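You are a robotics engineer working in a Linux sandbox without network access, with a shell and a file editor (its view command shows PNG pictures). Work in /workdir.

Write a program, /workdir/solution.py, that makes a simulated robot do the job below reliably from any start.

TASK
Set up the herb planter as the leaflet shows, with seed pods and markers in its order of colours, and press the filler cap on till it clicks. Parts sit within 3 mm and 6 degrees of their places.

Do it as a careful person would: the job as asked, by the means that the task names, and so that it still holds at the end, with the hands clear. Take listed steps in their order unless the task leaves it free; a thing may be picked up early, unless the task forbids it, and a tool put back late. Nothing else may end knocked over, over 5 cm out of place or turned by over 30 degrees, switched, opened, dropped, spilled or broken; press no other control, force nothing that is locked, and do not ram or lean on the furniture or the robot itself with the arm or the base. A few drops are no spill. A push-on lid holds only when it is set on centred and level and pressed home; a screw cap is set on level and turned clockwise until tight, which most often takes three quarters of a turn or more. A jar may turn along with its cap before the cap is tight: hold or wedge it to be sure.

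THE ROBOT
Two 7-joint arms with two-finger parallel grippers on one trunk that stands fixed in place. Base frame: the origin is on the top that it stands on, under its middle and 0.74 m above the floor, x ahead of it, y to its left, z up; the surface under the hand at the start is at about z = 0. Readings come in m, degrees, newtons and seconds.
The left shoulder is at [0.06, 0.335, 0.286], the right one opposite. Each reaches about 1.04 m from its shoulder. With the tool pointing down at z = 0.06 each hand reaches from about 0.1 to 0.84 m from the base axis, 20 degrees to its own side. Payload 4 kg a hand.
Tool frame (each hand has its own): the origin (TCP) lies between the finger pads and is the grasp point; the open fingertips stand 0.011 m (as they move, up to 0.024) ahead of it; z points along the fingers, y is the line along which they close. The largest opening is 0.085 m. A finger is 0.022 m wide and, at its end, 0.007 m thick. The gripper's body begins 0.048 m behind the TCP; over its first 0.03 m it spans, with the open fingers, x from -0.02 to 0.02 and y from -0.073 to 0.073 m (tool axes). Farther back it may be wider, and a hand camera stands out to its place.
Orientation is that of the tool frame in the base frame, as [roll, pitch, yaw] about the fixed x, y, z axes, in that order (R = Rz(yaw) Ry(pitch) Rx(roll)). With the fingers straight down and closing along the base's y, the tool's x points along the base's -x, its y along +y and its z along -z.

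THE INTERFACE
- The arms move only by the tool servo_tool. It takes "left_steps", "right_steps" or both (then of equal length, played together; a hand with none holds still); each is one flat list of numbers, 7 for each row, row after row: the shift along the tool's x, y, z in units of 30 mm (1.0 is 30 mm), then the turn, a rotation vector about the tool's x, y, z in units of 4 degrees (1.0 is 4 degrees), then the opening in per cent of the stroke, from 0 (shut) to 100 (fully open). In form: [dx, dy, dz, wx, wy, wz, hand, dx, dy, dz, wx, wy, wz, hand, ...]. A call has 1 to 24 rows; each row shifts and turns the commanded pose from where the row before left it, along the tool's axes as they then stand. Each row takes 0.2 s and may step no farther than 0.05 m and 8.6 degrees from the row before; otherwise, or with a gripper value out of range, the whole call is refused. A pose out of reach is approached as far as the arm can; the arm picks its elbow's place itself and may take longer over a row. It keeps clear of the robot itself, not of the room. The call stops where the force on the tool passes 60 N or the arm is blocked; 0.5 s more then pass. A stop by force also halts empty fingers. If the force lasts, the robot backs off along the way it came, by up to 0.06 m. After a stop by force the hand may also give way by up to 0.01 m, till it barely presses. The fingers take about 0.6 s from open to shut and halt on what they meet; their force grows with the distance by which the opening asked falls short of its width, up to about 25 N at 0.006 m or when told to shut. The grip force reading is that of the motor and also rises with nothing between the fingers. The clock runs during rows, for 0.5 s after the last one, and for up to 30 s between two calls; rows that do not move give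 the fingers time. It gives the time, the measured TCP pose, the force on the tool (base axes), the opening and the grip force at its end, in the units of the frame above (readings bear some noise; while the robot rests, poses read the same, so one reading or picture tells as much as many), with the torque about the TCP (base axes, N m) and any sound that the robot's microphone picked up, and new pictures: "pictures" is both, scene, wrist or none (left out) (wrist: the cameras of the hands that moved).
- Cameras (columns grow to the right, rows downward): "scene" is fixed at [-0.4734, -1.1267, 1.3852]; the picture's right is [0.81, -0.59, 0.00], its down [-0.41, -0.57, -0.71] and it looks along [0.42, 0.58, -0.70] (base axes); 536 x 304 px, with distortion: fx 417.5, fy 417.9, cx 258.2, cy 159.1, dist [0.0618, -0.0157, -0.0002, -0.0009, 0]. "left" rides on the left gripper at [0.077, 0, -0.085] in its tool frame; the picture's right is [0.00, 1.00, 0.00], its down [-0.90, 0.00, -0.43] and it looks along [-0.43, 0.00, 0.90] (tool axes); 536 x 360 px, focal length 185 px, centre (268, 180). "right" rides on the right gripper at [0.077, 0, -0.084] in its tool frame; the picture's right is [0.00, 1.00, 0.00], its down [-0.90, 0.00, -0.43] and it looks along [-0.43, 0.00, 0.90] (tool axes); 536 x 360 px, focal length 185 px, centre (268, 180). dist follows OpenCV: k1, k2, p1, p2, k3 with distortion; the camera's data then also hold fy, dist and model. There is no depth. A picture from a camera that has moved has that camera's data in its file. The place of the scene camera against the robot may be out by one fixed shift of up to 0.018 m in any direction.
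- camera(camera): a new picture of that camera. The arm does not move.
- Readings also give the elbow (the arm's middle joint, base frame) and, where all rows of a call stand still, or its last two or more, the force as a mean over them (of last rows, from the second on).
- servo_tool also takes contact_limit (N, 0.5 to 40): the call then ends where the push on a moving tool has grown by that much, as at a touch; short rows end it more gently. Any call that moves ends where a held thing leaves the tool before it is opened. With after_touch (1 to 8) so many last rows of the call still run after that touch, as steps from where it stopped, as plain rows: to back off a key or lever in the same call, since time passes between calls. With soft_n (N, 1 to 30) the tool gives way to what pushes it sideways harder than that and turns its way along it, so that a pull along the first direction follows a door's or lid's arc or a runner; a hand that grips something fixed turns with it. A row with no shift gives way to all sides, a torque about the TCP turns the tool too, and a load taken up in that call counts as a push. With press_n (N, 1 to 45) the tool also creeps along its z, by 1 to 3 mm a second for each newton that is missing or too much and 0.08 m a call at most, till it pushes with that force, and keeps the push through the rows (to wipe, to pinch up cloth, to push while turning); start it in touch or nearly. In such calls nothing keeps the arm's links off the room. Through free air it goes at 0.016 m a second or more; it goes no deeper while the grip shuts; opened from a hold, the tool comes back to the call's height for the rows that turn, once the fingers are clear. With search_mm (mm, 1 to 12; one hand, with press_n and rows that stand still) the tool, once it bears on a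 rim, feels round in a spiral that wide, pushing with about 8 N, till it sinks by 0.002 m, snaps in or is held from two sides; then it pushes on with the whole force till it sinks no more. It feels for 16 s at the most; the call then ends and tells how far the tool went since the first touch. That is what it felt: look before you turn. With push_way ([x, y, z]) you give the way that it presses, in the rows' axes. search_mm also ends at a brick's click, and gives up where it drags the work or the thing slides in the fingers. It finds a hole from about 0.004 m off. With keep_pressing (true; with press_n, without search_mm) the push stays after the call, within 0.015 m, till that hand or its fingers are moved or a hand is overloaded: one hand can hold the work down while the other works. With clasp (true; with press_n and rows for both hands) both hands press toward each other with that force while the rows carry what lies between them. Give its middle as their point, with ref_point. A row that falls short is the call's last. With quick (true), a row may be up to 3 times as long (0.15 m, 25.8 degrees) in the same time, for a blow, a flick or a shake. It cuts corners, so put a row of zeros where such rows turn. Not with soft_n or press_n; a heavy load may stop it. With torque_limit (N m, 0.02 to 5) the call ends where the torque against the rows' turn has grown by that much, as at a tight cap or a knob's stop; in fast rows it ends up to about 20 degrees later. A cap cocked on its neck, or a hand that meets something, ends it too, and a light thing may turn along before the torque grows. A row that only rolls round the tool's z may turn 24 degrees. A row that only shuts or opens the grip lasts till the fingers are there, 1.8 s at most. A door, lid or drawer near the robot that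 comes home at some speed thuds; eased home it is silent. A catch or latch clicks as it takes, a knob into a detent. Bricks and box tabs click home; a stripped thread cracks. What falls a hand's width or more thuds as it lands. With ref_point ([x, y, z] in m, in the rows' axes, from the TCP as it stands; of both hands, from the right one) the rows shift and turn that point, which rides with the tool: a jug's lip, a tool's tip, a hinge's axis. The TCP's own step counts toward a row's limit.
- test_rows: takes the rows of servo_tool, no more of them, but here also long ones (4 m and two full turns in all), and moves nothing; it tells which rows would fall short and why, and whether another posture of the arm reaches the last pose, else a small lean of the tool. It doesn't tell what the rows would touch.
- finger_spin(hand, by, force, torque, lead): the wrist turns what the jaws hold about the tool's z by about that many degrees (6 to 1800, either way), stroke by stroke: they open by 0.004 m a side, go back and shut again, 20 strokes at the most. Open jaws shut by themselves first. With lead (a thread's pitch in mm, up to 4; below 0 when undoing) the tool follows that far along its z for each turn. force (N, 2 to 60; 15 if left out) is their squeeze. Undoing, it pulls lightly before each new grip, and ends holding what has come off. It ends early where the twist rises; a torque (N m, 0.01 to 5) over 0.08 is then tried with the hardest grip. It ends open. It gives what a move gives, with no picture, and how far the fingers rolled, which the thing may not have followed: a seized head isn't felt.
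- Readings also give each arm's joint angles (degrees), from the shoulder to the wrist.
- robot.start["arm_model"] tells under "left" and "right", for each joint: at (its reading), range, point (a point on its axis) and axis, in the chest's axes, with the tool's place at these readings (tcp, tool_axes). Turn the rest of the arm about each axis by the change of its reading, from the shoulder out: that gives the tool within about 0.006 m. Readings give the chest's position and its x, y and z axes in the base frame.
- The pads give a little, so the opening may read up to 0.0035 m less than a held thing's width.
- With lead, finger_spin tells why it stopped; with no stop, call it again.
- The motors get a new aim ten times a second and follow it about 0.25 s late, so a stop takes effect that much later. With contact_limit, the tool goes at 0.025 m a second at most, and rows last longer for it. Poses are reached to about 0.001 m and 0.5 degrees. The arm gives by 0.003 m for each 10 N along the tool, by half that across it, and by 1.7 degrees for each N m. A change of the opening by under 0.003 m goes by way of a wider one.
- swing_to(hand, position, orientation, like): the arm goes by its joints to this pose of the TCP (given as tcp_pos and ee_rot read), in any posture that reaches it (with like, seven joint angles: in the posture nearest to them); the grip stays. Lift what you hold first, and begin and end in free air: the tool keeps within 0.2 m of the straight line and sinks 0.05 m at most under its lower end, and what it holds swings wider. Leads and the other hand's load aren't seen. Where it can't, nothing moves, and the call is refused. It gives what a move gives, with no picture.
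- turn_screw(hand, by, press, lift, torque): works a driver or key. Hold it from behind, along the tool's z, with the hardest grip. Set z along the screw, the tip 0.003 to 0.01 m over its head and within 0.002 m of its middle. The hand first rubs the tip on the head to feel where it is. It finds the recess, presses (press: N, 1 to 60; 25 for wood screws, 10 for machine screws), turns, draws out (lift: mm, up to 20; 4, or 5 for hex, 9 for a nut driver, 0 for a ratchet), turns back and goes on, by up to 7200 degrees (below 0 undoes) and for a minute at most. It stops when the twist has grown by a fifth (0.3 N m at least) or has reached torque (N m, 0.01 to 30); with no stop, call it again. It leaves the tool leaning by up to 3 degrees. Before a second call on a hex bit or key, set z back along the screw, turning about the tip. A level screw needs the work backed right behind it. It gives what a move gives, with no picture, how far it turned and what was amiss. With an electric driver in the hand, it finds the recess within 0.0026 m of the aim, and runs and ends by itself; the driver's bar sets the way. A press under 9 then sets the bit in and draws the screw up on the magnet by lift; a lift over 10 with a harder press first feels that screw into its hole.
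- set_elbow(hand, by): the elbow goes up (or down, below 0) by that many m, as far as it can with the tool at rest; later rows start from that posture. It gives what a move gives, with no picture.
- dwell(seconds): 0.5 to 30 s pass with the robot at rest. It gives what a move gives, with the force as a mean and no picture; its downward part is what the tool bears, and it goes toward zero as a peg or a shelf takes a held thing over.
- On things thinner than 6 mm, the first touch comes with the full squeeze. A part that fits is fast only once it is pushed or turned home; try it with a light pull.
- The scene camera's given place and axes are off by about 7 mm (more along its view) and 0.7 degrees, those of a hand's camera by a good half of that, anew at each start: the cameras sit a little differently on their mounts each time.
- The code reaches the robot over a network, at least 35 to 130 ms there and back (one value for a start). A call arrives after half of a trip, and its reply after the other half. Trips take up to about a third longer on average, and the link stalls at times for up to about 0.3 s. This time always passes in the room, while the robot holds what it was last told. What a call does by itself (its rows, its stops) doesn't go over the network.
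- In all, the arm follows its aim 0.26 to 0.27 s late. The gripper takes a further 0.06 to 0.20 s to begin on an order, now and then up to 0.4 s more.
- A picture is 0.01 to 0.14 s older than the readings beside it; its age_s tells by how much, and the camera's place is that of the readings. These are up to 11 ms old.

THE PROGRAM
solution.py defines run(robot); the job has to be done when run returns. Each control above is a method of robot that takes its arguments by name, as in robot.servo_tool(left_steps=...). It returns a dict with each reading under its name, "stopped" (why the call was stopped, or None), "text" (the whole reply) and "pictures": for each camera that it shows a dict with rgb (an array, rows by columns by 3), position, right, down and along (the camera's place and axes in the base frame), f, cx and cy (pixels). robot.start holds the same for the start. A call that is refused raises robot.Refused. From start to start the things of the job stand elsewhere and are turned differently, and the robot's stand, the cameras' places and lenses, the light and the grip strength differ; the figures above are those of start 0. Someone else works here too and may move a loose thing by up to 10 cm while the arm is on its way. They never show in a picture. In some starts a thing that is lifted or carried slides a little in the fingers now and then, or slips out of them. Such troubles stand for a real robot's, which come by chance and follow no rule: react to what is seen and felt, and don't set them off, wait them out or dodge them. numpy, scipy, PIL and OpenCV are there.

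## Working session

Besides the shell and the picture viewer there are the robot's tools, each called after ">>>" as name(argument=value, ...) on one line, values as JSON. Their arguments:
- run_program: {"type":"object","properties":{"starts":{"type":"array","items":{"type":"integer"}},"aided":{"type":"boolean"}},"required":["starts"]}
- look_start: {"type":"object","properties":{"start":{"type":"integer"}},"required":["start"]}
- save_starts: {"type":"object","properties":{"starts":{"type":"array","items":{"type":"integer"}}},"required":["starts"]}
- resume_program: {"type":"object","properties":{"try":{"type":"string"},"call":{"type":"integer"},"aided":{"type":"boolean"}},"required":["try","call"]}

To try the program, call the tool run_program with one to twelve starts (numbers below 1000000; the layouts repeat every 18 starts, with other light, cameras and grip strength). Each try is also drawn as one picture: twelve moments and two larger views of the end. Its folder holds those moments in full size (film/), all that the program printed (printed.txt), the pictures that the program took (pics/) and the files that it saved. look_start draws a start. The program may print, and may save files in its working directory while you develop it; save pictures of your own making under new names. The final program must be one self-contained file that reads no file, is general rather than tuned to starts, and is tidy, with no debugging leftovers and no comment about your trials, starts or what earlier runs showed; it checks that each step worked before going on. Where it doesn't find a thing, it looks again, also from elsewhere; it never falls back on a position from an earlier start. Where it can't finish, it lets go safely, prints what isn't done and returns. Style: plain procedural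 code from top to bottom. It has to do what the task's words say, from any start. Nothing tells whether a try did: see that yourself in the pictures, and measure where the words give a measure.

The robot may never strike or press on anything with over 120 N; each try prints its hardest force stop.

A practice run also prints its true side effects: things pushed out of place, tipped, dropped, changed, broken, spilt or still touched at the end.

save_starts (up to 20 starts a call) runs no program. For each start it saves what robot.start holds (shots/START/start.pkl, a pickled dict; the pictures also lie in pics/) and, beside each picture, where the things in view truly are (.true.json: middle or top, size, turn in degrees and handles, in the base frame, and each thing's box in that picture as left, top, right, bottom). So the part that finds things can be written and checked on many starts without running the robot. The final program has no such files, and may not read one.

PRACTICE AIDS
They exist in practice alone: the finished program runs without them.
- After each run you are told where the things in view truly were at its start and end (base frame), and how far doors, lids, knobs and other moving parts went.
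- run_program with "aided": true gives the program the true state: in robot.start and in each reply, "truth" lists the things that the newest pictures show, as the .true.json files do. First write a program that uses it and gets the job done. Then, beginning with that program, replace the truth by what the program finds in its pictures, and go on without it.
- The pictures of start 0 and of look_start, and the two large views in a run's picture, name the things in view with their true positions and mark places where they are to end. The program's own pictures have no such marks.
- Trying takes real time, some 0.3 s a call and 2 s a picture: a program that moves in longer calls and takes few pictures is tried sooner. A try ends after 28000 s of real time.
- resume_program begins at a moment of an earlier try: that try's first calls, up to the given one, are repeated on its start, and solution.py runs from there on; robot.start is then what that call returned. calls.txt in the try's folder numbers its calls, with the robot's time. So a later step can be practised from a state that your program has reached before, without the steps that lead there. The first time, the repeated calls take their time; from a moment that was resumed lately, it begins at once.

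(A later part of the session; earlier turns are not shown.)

>>> run_program(starts=[9,10,12,0,13,16,17,3,8,14,15,1], aided=true)

```text
start 9: the program ran to its end; ended at 1341 s after 859 calls; force stops 0; side effects: none; picture: runs/014_start9/film.png
truly, at the start (base frame, m): planter deck middle [0.367, 0.125, 0.025], turned 0.0 degrees; pod cup middle [0.311, -0.309, 0.038], turned -99.0 degrees; basil seed pod middle [0.68, -0.468, 0.034], turned -174.0 degrees; sprouting dome middle [0.224, -0.223, 0.02], turned -143.0 degrees; basil marker middle [0.332, 0.221, 0.03], turned -90.0 degrees; pod cup middle [0.501, -0.587, 0.02], turned -175.0 degrees; chive seed pod middle [0.475, -0.169, 0.034], turned 21.0 degrees; sprouting dome middle [0.662, -0.384, 0.02], turned 20.0 degrees; chive marker middle [0.472, 0.221, 0.03], turned -90.0 degrees; pod cup middle [0.187, -0.085, 0.03], turned 111.0 degrees; dill seed pod middle [0.42, -0.601, 0.034], turned -5.0 degrees; sprouting dome middle [0.267, -0.612, 0.02], turned 23.0 degrees; dill marker middle [0.262, 0.221, 0.03], turned -90.0 degrees; pod cup middle [0.404, -0.476, 0.038], turned -160.0 degrees; thyme seed pod middle [0.166, -0.34, 0.034], turned -47.0 degrees; sprouting dome middle [0.167, -0.612, 0.02], turned 86.0 degrees
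truly, at the end (base frame, m): planter deck middle [0.368, -0.123, 0.077], turned -90.0 degrees; pod cup middle [0.372, -0.081, 0.049], turned 141.0 degrees; basil seed pod middle [0.371, -0.016, 0.056], turned 6.0 degrees; sprouting dome middle [0.37, -0.015, 0.088], turned -144.0 degrees; basil marker middle [0.328, -0.015, 0.087], turned -90.0 degrees; pod cup middle [0.372, -0.165, 0.049], turned 60.0 degrees; chive seed pod middle [0.372, -0.081, 0.056], turned 66.0 degrees; sprouting dome middle [0.371, -0.081, 0.088], turned -160.0 degrees; chive marker middle [0.328, -0.081, 0.087], turned -90.0 degrees; pod cup middle [0.371, -0.016, 0.049], turned -84.0 degrees; dill seed pod middle [0.371, -0.165, 0.056], turned 100.0 degrees; sprouting dome middle [0.371, -0.23, 0.088], turned 53.0 degrees; dill marker middle [0.328, -0.164, 0.087], turned -90.0 degrees; pod cup middle [0.371, -0.231, 0.049], turned -115.0 degrees; thyme seed pod middle [0.371, -0.23, 0.056], turned 27.0 degrees; sprouting dome middle [0.372, -0.164, 0.088], turned 56.0 degrees

start 10: the program ran to its end; ended at 1316 s after 800 calls; force stops 0; side effects: none; picture: runs/014_start10/film.png
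truly, at the start (base frame, m): planter deck middle [0.33, 0.451, 0.025], turned -177.0 degrees; pod cup middle [0.171, 0.035, 0.02], turned 129.0 degrees; basil seed pod middle [0.183, 0.197, 0.034], turned 159.0 degrees; sprouting dome middle [0.236, -0.215, 0.025], turned 73.0 degrees; basil marker middle [0.332, 0.571, 0.03], turned -90.0 degrees; pod cup middle [0.624, -0.038, 0.03], turned 103.0 degrees; chive seed pod middle [0.221, -0.049, 0.042], turned -81.0 degrees; sprouting dome middle [0.476, -0.182, 0.028], turned -106.0 degrees; chive marker middle [0.472, 0.571, 0.03], turned -90.0 degrees; pod cup middle [0.332, 0.041, 0.038], turned -13.0 degrees; dill seed pod middle [0.353, -0.074, 0.042], turned -112.0 degrees; sprouting dome middle [0.486, 0.092, 0.02], turned 167.0 degrees; dill marker middle [0.262, 0.571, 0.03], turned -90.0 degrees; pod cup middle [0.107, -0.008, 0.03], turned 36.0 degrees; thyme seed pod middle [0.215, 0.127, 0.034], turned 28.0 degrees; sprouting dome middle [0.439, -0.285, 0.02], turned 67.0 degrees
truly, at the end (base frame, m): planter deck middle [0.368, 0.228, 0.077], turned -90.0 degrees; pod cup middle [0.373, 0.27, 0.049], turned 119.0 degrees; basil seed pod middle [0.372, 0.337, 0.056], turned 26.0 degrees; sprouting dome middle [0.372, 0.27, 0.088], turned -32.0 degrees; basil marker middle [0.328, 0.335, 0.087], turned -90.0 degrees; pod cup middle [0.373, 0.186, 0.049], turned 163.0 degrees; chive seed pod middle [0.373, 0.27, 0.056], turned 129.0 degrees; sprouting dome middle [0.372, 0.335, 0.088], turned 153.0 degrees; chive marker middle [0.328, 0.269, 0.087], turned -90.0 degrees; pod cup middle [0.373, 0.121, 0.049], turned 76.0 degrees; dill seed pod middle [0.372, 0.187, 0.056], turned -37.0 degrees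; sprouting dome middle [0.372, 0.121, 0.088], turned 30.0 degrees; dill marker middle [0.328, 0.186, 0.087], turned -90.0 degrees; pod cup middle [0.372, 0.336, 0.049], turned 27.0 degrees; thyme seed pod middle [0.373, 0.12, 0.056], turned 44.0 degrees; sprouting dome middle [0.372, 0.186, 0.088], turned 172.0 degrees

start 12: the program ran to its end; ended at 1769 s after 877 calls; force stops 0; side effects: none; picture: runs/014_start12/film.png
truly, at the start (base frame, m): planter deck middle [0.367, 0.075, 0.025], turned 0.0 degrees; pod cup middle [0.183, -0.242, 0.03], turned -44.0 degrees; basil seed pod middle [0.259, -0.301, 0.034], turned 101.0 degrees; sprouting dome middle [0.238, -0.392, 0.028], turned 131.0 degrees; basil marker middle [0.332, 0.171, 0.03], turned -90.0 degrees; pod cup middle [0.446, -0.404, 0.038], turned 13.0 degrees; chive seed pod middle [0.172, -0.52, 0.016], turned 91.0 degrees; sprouting dome middle [0.337, -0.653, 0.02], turned -89.0 degrees; chive marker middle [0.472, 0.171, 0.03], turned -90.0 degrees; pod cup middle [0.363, -0.521, 0.038], turned 160.0 degrees; dill seed pod middle [0.559, -0.434, 0.016], turned 89.0 degrees; sprouting dome middle [0.475, -0.568, 0.028], turned 102.0 degrees; dill marker middle [0.262, 0.171, 0.03], turned -90.0 degrees; pod cup middle [0.645, -0.54, 0.03], turned -163.0 degrees; thyme seed pod middle [0.594, -0.466, 0.034], turned 106.0 degrees; sprouting dome middle [0.214, -0.647, 0.02], turned -11.0 degrees
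truly, at the end (base frame, m): planter deck middle [0.368, -0.171, 0.077], turned -90.0 degrees; pod cup middle [0.373, -0.063, 0.049], turned -163.0 degrees; basil seed pod middle [0.373, -0.062, 0.056], turned 10.0 degrees; sprouting dome middle [0.371, -0.128, 0.088], turned -169.0 degrees; basil marker middle [0.329, -0.062, 0.087], turned -90.0 degrees; pod cup middle [0.371, -0.279, 0.049], turned -47.0 degrees; chive seed pod middle [0.371, -0.128, 0.056], turned -162.0 degrees; sprouting dome middle [0.372, -0.213, 0.088], turned -29.0 degrees; chive marker middle [0.328, -0.128, 0.087], turned -90.0 degrees; dill seed pod middle [0.559, -0.434, 0.016], turned 89.0 degrees; sprouting dome middle [0.372, -0.063, 0.088], turned -63.0 degrees; dill marker middle [0.327, -0.212, 0.087], turned -90.0 degrees; pod cup middle [0.371, -0.213, 0.049], turned -59.0 degrees; thyme seed pod middle [0.372, -0.279, 0.056], turned 1.0 degrees; sprouting dome middle [0.372, -0.279, 0.088], turned 94.0 degrees; thyme marker middle [0.327, -0.279, 0.087], turned -90.0 degrees

start 0: the program ran to its end; ended at 1533 s after 1026 calls; force stops 0; side effects: none; picture: runs/014_start0/film.png
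truly, at the start (base frame, m): planter deck middle [0.302, 0.226, 0.025], turned -1.0 degrees; pod cup middle [0.108, -0.499, 0.03], turned 29.0 degrees; basil seed pod middle [0.333, -0.338, 0.042], turned 68.0 degrees; sprouting dome middle [0.241, -0.445, 0.028], turned -80.0 degrees; basil marker middle [0.269, 0.323, 0.03], turned -91.0 degrees; pod cup middle [0.046, -0.214, 0.03], turned -127.0 degrees; chive seed pod middle [0.281, -0.21, 0.042], turned 79.0 degrees; sprouting dome middle [0.545, -0.317, 0.02], turned -100.0 degrees; chive marker middle [0.409, 0.32, 0.03], turned -91.0 degrees; pod cup middle [0.149, 0.023, 0.03], turned -122.0 degrees; dill seed pod middle [0.162, -0.141, 0.034], turned 136.0 degrees; sprouting dome middle [0.504, -0.511, 0.02], turned -29.0 degrees; dill marker middle [0.199, 0.324, 0.03], turned -91.0 degrees; pod cup middle [0.327, -0.27, 0.038], turned -96.0 degrees; thyme seed pod middle [0.432, -0.135, 0.034], turned -42.0 degrees; sprouting dome middle [0.405, -0.265, 0.028], turned -116.0 degrees
truly, at the end (base frame, m): planter deck middle [0.318, -0.023, 0.077], turned -90.0 degrees; pod cup middle [0.321, 0.084, 0.049], turned 59.0 degrees; basil seed pod middle [0.321, 0.084, 0.056], turned 159.0 degrees; pod cup middle [0.322, -0.064, 0.049], turned -151.0 degrees; chive seed pod middle [0.322, 0.018, 0.056], turned 49.0 degrees; chive marker middle [0.278, 0.018, 0.087], turned -90.0 degrees; pod cup middle [0.322, 0.019, 0.049], turned 162.0 degrees; dill seed pod middle [0.322, -0.064, 0.056], turned 106.0 degrees; dill marker middle [0.278, -0.066, 0.087], turned -90.0 degrees; pod cup middle [0.322, -0.131, 0.049], turned -47.0 degrees; thyme seed pod middle [0.322, -0.131, 0.056], turned 3.0 degrees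; sprouting dome middle [0.322, -0.131, 0.088], turned -130.0 degrees; thyme marker middle [0.277, -0.132, 0.101], turned -90.0 degrees; float gauge middle [0.358, 0.052, 0.056], turned 16.0 degrees; filler cap middle [0.356, -0.098, 0.07], turned 121.0 degrees; address label middle [0.282, -0.762, 0.075], turned -90.0 degrees

start 13: the program ran to its end; ended at 3475 s after 1994 calls; force stops 0; side effects: none; picture: runs/014_start13/film.png
truly, at the start (base frame, m): planter deck middle [0.304, 0.241, 0.025], turned 3.0 degrees; pod cup middle [0.082, -0.226, 0.03], turned 82.0 degrees; sprouting dome middle [0.544, -0.483, 0.02], turned -12.0 degrees; basil marker middle [0.264, 0.335, 0.03], turned -87.0 degrees; pod cup middle [0.441, -0.212, 0.038], turned -108.0 degrees; chive seed pod middle [0.201, -0.057, 0.034], turned -156.0 degrees; sprouting dome middle [0.225, -0.32, 0.028], turned 93.0 degrees; chive marker middle [0.403, 0.343, 0.03], turned -87.0 degrees; pod cup middle [0.273, -0.221, 0.038], turned -161.0 degrees; sprouting dome middle [0.226, -0.398, 0.028], turned -75.0 degrees; dill marker middle [0.194, 0.331, 0.03], turned -87.0 degrees; pod cup middle [0.159, -0.146, 0.03], turned -31.0 degrees; thyme seed pod middle [0.436, -0.405, 0.042], turned -65.0 degrees; sprouting dome middle [0.611, -0.37, 0.02], turned -162.0 degrees; thyme marker middle [0.334, 0.339, 0.03], turned -87.0 degrees; float gauge middle [0.234, 0.503, 0.041], turned 90.0 degrees
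truly, at the end (base frame, m): planter deck middle [0.317, -0.021, 0.077], turned -90.0 degrees; pod cup middle [0.32, -0.064, 0.049], turned 96.0 degrees; basil seed pod middle [0.32, 0.087, 0.056], turned 77.0 degrees; sprouting dome middle [0.322, 0.087, 0.088], turned -43.0 degrees; basil marker middle [0.278, 0.087, 0.087], turned -90.0 degrees; pod cup middle [0.321, 0.087, 0.049], turned -37.0 degrees; chive seed pod middle [0.321, 0.021, 0.056], turned -143.0 degrees; sprouting dome middle [0.321, 0.021, 0.088], turned -88.0 degrees; chive marker middle [0.277, 0.022, 0.087], turned -90.0 degrees; pod cup middle [0.32, -0.129, 0.049], turned 124.0 degrees; dill seed pod middle [0.321, -0.064, 0.056], turned 88.0 degrees; sprouting dome middle [0.32, -0.13, 0.088], turned -16.0 degrees; dill marker middle [0.282, -0.064, 0.087], turned -90.0 degrees; pod cup middle [0.321, 0.02, 0.049], turned 74.0 degrees; thyme seed pod middle [0.32, -0.129, 0.056], turned -5.0 degrees; sprouting dome middle [0.321, -0.063, 0.088], turned 33.0 degrees

start 16: the program ran to its end; ended at 3179 s after 1696 calls; force stops 0; side effects: none; picture: runs/014_start16/film.png
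truly, at the start (base frame, m): planter deck middle [0.367, 0.075, 0.025], turned 0.0 degrees; pod cup middle [0.231, -0.097, 0.03], turned -95.0 degrees; basil seed pod middle [0.341, -0.39, 0.042], turned 147.0 degrees; sprouting dome middle [0.602, -0.613, 0.02], turned 104.0 degrees; basil marker middle [0.332, 0.171, 0.03], turned -90.0 degrees; pod cup middle [0.163, -0.178, 0.03], turned 12.0 degrees; chive seed pod middle [0.094, -0.461, 0.034], turned -122.0 degrees; sprouting dome middle [0.341, -0.617, 0.025], turned -100.0 degrees; chive marker middle [0.472, 0.171, 0.03], turned -90.0 degrees; pod cup middle [0.264, -0.324, 0.03], turned -81.0 degrees; dill seed pod middle [0.198, -0.294, 0.034], turned 97.0 degrees; sprouting dome middle [0.312, -0.489, 0.028], turned 42.0 degrees; dill marker middle [0.262, 0.171, 0.03], turned -90.0 degrees; pod cup middle [0.487, -0.21, 0.03], turned -97.0 degrees; thyme seed pod middle [0.491, -0.12, 0.034], turned -25.0 degrees; sprouting dome middle [0.596, -0.454, 0.02], turned 117.0 degrees
truly, at the end (base frame, m): planter deck middle [0.368, -0.172, 0.077], turned -90.0 degrees; basil seed pod middle [0.372, -0.062, 0.056], turned -117.0 degrees; sprouting dome middle [0.371, -0.063, 0.088], turned 149.0 degrees; basil marker middle [0.328, -0.063, 0.087], turned -90.0 degrees; chive seed pod middle [0.371, -0.132, 0.056], turned -92.0 degrees; sprouting dome middle [0.372, -0.28, 0.088], turned 34.0 degrees; chive marker middle [0.328, -0.13, 0.087], turned -90.0 degrees; pod cup middle [0.372, -0.213, 0.049], turned -135.0 degrees; dill seed pod middle [0.371, -0.213, 0.056], turned 144.0 degrees; sprouting dome middle [0.372, -0.214, 0.088], turned -17.0 degrees; dill marker middle [0.328, -0.214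, 0.087], turned -90.0 degrees; pod cup middle [0.372, -0.28, 0.049], turned -51.0 degrees; thyme seed pod middle [0.371, -0.28, 0.056], turned -145.0 degrees; sprouting dome middle [0.37, -0.13, 0.088], turned -108.0 degrees; thyme marker middle [0.328, -0.28, 0.087], turned -90.0 degrees; float gauge middle [0.407, -0.096, 0.056], turned 145.0 degrees

start 17: the program ran to its end; ended at 1718 s after 1039 calls; force stops 0; side effects: none; picture: runs/014_start17/film.png
truly, at the start (base frame, m): planter deck middle [0.333, 0.198, 0.025], turned -178.0 degrees; pod cup middle [0.145, -0.122, 0.03], turned -162.0 degrees; basil seed pod middle [0.298, -0.338, 0.042], turned 104.0 degrees; basil marker middle [0.282, 0.321, 0.03], turned -90.0 degrees; pod cup middle [0.091, -0.223, 0.03], turned -39.0 degrees; sprouting dome middle [0.431, -0.377, 0.028], turned -140.0 degrees; chive marker middle [0.422, 0.321, 0.03], turned -90.0 degrees; dill seed pod middle [0.174, -0.41, 0.042], turned 97.0 degrees; sprouting dome middle [0.457, -0.526, 0.02], turned 169.0 degrees; dill marker middle [0.212, 0.321, 0.03], turned -90.0 degrees; pod cup middle [0.435, 0.033, 0.03], turned 111.0 degrees; thyme seed pod middle [0.009, -0.204, 0.034], turned 32.0 degrees; sprouting dome middle [0.444, -0.103, 0.02], turned 21.0 degrees; thyme marker middle [0.352, 0.321, 0.03], turned -90.0 degrees; float gauge middle [0.399, 0.388, 0.049], turned -46.0 degrees; filler cap middle [0.14, 0.15, 0.011], turned -131.0 degrees
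truly, at the end (base frame, m): planter deck middle [0.317, -0.021, 0.077], turned -90.0 degrees; pod cup middle [0.321, 0.021, 0.049], turned -132.0 degrees; basil seed pod middle [0.321, 0.087, 0.056], turned -105.0 degrees; sprouting dome middle [0.322, 0.021, 0.088], turned 175.0 degrees; basil marker middle [0.277, 0.086, 0.087], turned -90.0 degrees; pod cup middle [0.32, -0.063, 0.049], turned -174.0 degrees; chive seed pod middle [0.321, 0.021, 0.056], turned 138.0 degrees; sprouting dome middle [0.32, -0.063, 0.088], turned -34.0 degrees; chive marker middle [0.277, 0.02, 0.087], turned -90.0 degrees; pod cup middle [0.321, 0.087, 0.049], turned 149.0 degrees; dill seed pod middle [0.319, -0.062, 0.056], turned -98.0 degrees; sprouting dome middle [0.322, 0.086, 0.088], turned -17.0 degrees; dill marker middle [0.278, -0.062, 0.087], turned -90.0 degrees; pod cup middle [0.32, -0.13, 0.049], turned 96.0 degrees; thyme seed pod middle [0.321, -0.13, 0.056], turned 63.0 degrees; sprouting dome middle [0.321, -0.131, 0.088], turned 81.0 degrees

start 3: the program ran to its end; ended at 977 s after 651 calls; force stops 0; side effects: none; picture: runs/014_start3/film.png
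truly, at the start (base frame, m): planter deck middle [0.213, 0.067, 0.024], turned -1.0 degrees; pod cup middle [0.225, -0.442, 0.038], turned -161.0 degrees; basil seed pod middle [0.384, -0.363, 0.042], turned 99.0 degrees; sprouting dome middle [0.185, -0.304, 0.02], turned 105.0 degrees; basil marker middle [0.332, 0.171, 0.03], turned -90.0 degrees; pod cup middle [0.43, -0.669, 0.03], turned 158.0 degrees; chive seed pod middle [0.254, -0.159, 0.034], turned -40.0 degrees; sprouting dome middle [0.282, -0.719, 0.02], turned -78.0 degrees; chive marker middle [0.472, 0.171, 0.03], turned -90.0 degrees; pod cup middle [0.487, -0.288, 0.03], turned 170.0 degrees; dill seed pod middle [0.135, -0.454, 0.034], turned 87.0 degrees; sprouting dome middle [0.308, -0.419, 0.028], turned -12.0 degrees; dill marker middle [0.262, 0.171, 0.03], turned -90.0 degrees; pod cup middle [0.632, -0.443, 0.03], turned -171.0 degrees; thyme seed pod middle [0.394, -0.533, 0.042], turned -100.0 degrees; sprouting dome middle [0.587, -0.627, 0.02], turned 179.0 degrees
truly, at the end (base frame, m): planter deck middle [0.367, -0.172, 0.077], turned -90.0 degrees; pod cup middle [0.371, -0.214, 0.049], turned -176.0 degrees; basil seed pod middle [0.373, -0.064, 0.056], turned 144.0 degrees; sprouting dome middle [0.37, -0.214, 0.088], turned 105.0 degrees; basil marker middle [0.328, -0.063, 0.087], turned -90.0 degrees; pod cup middle [0.372, -0.13, 0.049], turned -67.0 degrees; chive seed pod middle [0.372, -0.131, 0.056], turned -55.0 degrees; sprouting dome middle [0.372, -0.281, 0.088], turned 12.0 degrees; chive marker middle [0.328, -0.13, 0.087], turned -90.0 degrees; pod cup middle [0.371, -0.28, 0.049], turned 170.0 degrees; dill seed pod middle [0.371, -0.213, 0.056],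 turned -94.0 degrees; sprouting dome middle [0.371, -0.129, 0.088], turned 48.0 degrees; dill marker middle [0.327, -0.213, 0.087], turned -90.0 degrees; pod cup middle [0.372, -0.064, 0.049], turned -51.0 degrees; thyme seed pod middle [0.372, -0.281, 0.056], turned -70.0 degrees; sprouting dome middle [0.372, -0.063, 0.088], turned -17.0 degrees

start 8: the program ran to its end; ended at 1025 s after 670 calls; force stops 0; side effects: none; picture: runs/014_start8/film.png
truly, at the start (base frame, m): planter deck middle [0.169, -0.114, 0.021], turned 68.0 degrees; pod cup middle [0.456, -0.684, 0.03], turned 137.0 degrees; basil seed pod middle [0.49, -0.137, 0.034], turned 168.0 degrees; sprouting dome middle [0.334, -0.533, 0.028], turned -156.0 degrees; basil marker middle [0.329, 0.159, 0.03], turned -88.0 degrees; pod cup middle [0.459, -0.519, 0.038], turned -87.0 degrees; chive seed pod middle [0.167, -0.41, 0.034], turned -46.0 degrees; sprouting dome middle [0.479, -0.306, 0.02], turned 39.0 degrees; chive marker middle [0.469, 0.164, 0.03], turned -88.0 degrees; pod cup middle [0.407, -0.395, 0.038], turned 90.0 degrees; dill seed pod middle [0.246, -0.553, 0.042], turned 68.0 degrees; sprouting dome middle [0.653, -0.603, 0.02], turned -110.0 degrees; dill marker middle [0.259, 0.157, 0.03], turned -88.0 degrees; pod cup middle [0.641, -0.506, 0.03], turned 9.0 degrees; thyme seed pod middle [0.091, -0.437, 0.034], turned 28.0 degrees; sprouting dome middle [0.343, -0.462, 0.028], turned 5.0 degrees
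truly, at the end (base frame, m): planter deck middle [0.368, -0.173, 0.077], turned -90.0 degrees; basil seed pod middle [0.373, -0.064, 0.056], turned 108.0 degrees; sprouting dome middle [0.372, -0.281, 0.088], turned -111.0 degrees; basil marker middle [0.329, -0.064, 0.087], turned -90.0 degrees; chive seed pod middle [0.372, -0.13, 0.056], turned 104.0 degrees; sprouting dome middle [0.371, -0.064, 0.088], turned 24.0 degrees; chive marker middle [0.328, -0.13, 0.087], turned -90.0 degrees; pod cup middle [0.373, -0.281, 0.049], turned 164.0 degrees; dill seed pod middle [0.371, -0.214, 0.056], turned -127.0 degrees; sprouting dome middle [0.372, -0.214, 0.088], turned 86.0 degrees; dill marker middle [0.329, -0.214, 0.087], turned -90.0 degrees; pod cup middle [0.371, -0.214, 0.049], turned 69.0 degrees; thyme seed pod middle [0.373, -0.282, 0.056], turned 43.0 degrees; sprouting dome middle [0.372, -0.131, 0.088], turned 80.0 degrees; thyme marker middle [0.329, -0.28, 0.087], turned -90.0 degrees; float gauge middle [0.409, -0.098, 0.056], turned -88.0 degrees

start 14: the program ran to its end; ended at 329 s after 236 calls; force stops 0; side effects: none; picture: runs/014_start14/film.png
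truly, at the start (base frame, m): planter deck middle [0.365, 0.308, 0.025], turned 1.0 degrees; pod cup middle [0.277, -0.446, 0.03], turned 110.0 degrees; sprouting dome middle [0.21, -0.334, 0.026], turned 149.0 degrees; basil marker middle [0.329, 0.404, 0.03], turned -89.0 degrees; pod cup middle [0.148, 0.022, 0.03], turned 50.0 degrees; chive seed pod middle [0.427, -0.457, 0.034], turned 125.0 degrees; sprouting dome middle [0.573, -0.489, 0.02], turned 137.0 degrees; chive marker middle [0.469, 0.405, 0.03], turned -89.0 degrees; pod cup middle [0.622, -0.256, 0.03], turned 67.0 degrees; sprouting dome middle [0.241, -0.152, 0.028], turned 93.0 degrees; dill marker middle [0.259, 0.403, 0.03], turned -89.0 degrees; pod cup middle [0.24, 0.018, 0.03], turned -12.0 degrees; thyme seed pod middle [0.242, -0.058, 0.034], turned 3.0 degrees; sprouting dome middle [0.546, -0.345, 0.024], turned 130.0 degrees; thyme marker middle [0.399, 0.404, 0.03], turned -89.0 degrees; float gauge middle [0.418, 0.552, 0.041], turned 62.0 degrees
truly, at the end (base frame, m): planter deck middle [0.365, 0.308, 0.025], turned 1.0 degrees; pod cup middle [0.277, -0.446, 0.03], turned 110.0 degrees; basil seed pod middle [0.081, -0.156, 0.034], turned -112.0 degrees; sprouting dome middle [0.21, -0.334, 0.026], turned 149.0 degrees; basil marker middle [0.329, 0.404, 0.03], turned -89.0 degrees; pod cup middle [0.148, 0.022, 0.03], turned 50.0 degrees; chive seed pod middle [0.427, -0.457, 0.034], turned 125.0 degrees; sprouting dome middle [0.573, -0.489, 0.02], turned 137.0 degrees; chive marker middle [0.469, 0.405, 0.03], turned -89.0 degrees; pod cup middle [0.622, -0.256, 0.03], turned 67.0 degrees; dill seed pod middle [0.079, -0.241, 0.034], turned -103.0 degrees; sprouting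 dome middle [0.241, -0.152, 0.028], turned 93.0 degrees; dill marker middle [0.259, 0.403, 0.03], turned -89.0 degrees; pod cup middle [0.24, 0.018, 0.03], turned -12.0 degrees; thyme seed pod middle [0.242, -0.058, 0.034], turned 3.0 degrees; sprouting dome middle [0.546, -0.345, 0.024], turned 130.0 degrees

start 15: the program ran to its end; ended at 1140 s after 767 calls; force stops 0; side effects: none; picture: runs/014_start15/film.png
truly, at the start (base frame, m): planter deck middle [0.285, 0.139, 0.025], turned -7.0 degrees; pod cup middle [0.128, -0.064, 0.03], turned -131.0 degrees; basil seed pod middle [0.144, -0.581, 0.034], turned -159.0 degrees; sprouting dome middle [0.513, -0.44, 0.02], turned 78.0 degrees; basil marker middle [0.262, 0.239, 0.03], turned -97.0 degrees; pod cup middle [0.442, -0.036, 0.03], turned 69.0 degrees; sprouting dome middle [0.157, -0.364, 0.026], turned 79.0 degrees; chive marker middle [0.401, 0.221, 0.03], turned -97.0 degrees; pod cup middle [0.256, -0.461, 0.038], turned -38.0 degrees; dill seed pod middle [0.271, -0.53, 0.042], turned -100.0 degrees; sprouting dome middle [0.388, -0.574, 0.024], turned -36.0 degrees; dill marker middle [0.193, 0.247, 0.03], turned -97.0 degrees; pod cup middle [0.209, -0.267, 0.03], turned -98.0 degrees; thyme seed pod middle [0.427, -0.194, 0.034], turned 158.0 degrees; sprouting dome middle [0.426, -0.471, 0.028], turned -166.0 degrees; thyme marker middle [0.332, 0.23, 0.03], turned -97.0 degrees
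truly, at the end (base frame, m): planter deck middle [0.318, -0.123, 0.077], turned -90.0 degrees; basil seed pod middle [0.322, -0.015, 0.056], turned -85.0 degrees; sprouting dome middle [0.32, -0.016, 0.088], turned 152.0 degrees; chive seed pod middle [0.322, -0.08, 0.056], turned 28.0 degrees; sprouting dome middle [0.322, -0.164, 0.088], turned 19.0 degrees; chive marker middle [0.278, -0.08, 0.087], turned -90.0 degrees; dill seed pod middle [0.321, -0.164, 0.056], turned 50.0 degrees; sprouting dome middle [0.321, -0.23, 0.088], turned 38.0 degrees; dill marker middle [0.278, -0.165, 0.087], turned -90.0 degrees; pod cup middle [0.322, -0.23, 0.049], turned -83.0 degrees; thyme seed pod middle [0.322, -0.231, 0.056], turned 145.0 degrees; sprouting dome middle [0.322, -0.08, 0.088], turned -106.0 degrees; thyme marker middle [0.278, -0.232, 0.087], turned -90.0 degrees; filler cap middle [0.356, -0.198, 0.07], turned 110.0 degrees; address label middle [0.282, -0.862, 0.075], turned -90.0 degrees; pot board middle [0.317, -0.427, 0.004], turned -90.0 degrees

start 1: the program ran to its end; ended at 2796 s after 1620 calls; force stops 0; side effects: none; picture: runs/014_start1/film.png
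truly, at the start (base frame, m): planter deck middle [0.367, 0.075, 0.025], turned 0.0 degrees; pod cup middle [0.417, -0.586, 0.038], turned -138.0 degrees; basil seed pod middle [0.217, -0.255, 0.034], turned 46.0 degrees; sprouting dome middle [0.4, -0.458, 0.028], turned -150.0 degrees; basil marker middle [0.332, 0.171, 0.03], turned -90.0 degrees; pod cup middle [0.629, -0.437, 0.03], turned -25.0 degrees; chive seed pod middle [0.222, -0.457, 0.042], turned 1.0 degrees; sprouting dome middle [0.329, -0.624, 0.024], turned -159.0 degrees; chive marker middle [0.472, 0.171, 0.03], turned -90.0 degrees; pod cup middle [0.202, -0.17, 0.03], turned 82.0 degrees; dill seed pod middle [0.575, -0.55, 0.034], turned 164.0 degrees; sprouting dome middle [0.139, -0.52, 0.02], turned 162.0 degrees; dill marker middle [0.262, 0.171, 0.03], turned -90.0 degrees; pod cup middle [0.499, -0.576, 0.038], turned -16.0 degrees; thyme seed pod middle [0.491, -0.278, 0.034], turned 35.0 degrees; sprouting dome middle [0.248, -0.661, 0.02], turned -90.0 degrees
truly, at the end (base frame, m): planter deck middle [0.368, -0.171, 0.077], turned -90.0 degrees; pod cup middle [0.37, -0.214, 0.049], turned -166.0 degrees; basil seed pod middle [0.372, -0.063, 0.056], turned 31.0 degrees; sprouting dome middle [0.372, -0.064, 0.088], turned 165.0 degrees; basil marker middle [0.328, -0.064, 0.087], turned -90.0 degrees; chive seed pod middle [0.373, -0.13, 0.056], turned 15.0 degrees; sprouting dome middle [0.406, -0.63, 0.02], turned 48.0 degrees; chive marker middle [0.328, -0.128, 0.087], turned -90.0 degrees; pod cup middle [0.372, -0.063, 0.049], turned 83.0 degrees; dill seed pod middle [0.37, -0.214, 0.056], turned 147.0 degrees; sprouting dome middle [0.373, -0.13, 0.088], turned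 -93.0 degrees; dill marker middle [0.328, -0.213, 0.087], turned -90.0 degrees; pod cup middle [0.372, -0.279, 0.049], turned 127.0 degrees; thyme seed pod middle [0.372, -0.279, 0.056], turned 95.0 degrees; sprouting dome middle [0.372, -0.28, 0.088], turned -44.0 degrees; thyme marker middle [0.328, -0.28, 0.087], turned -90.0 degrees
```

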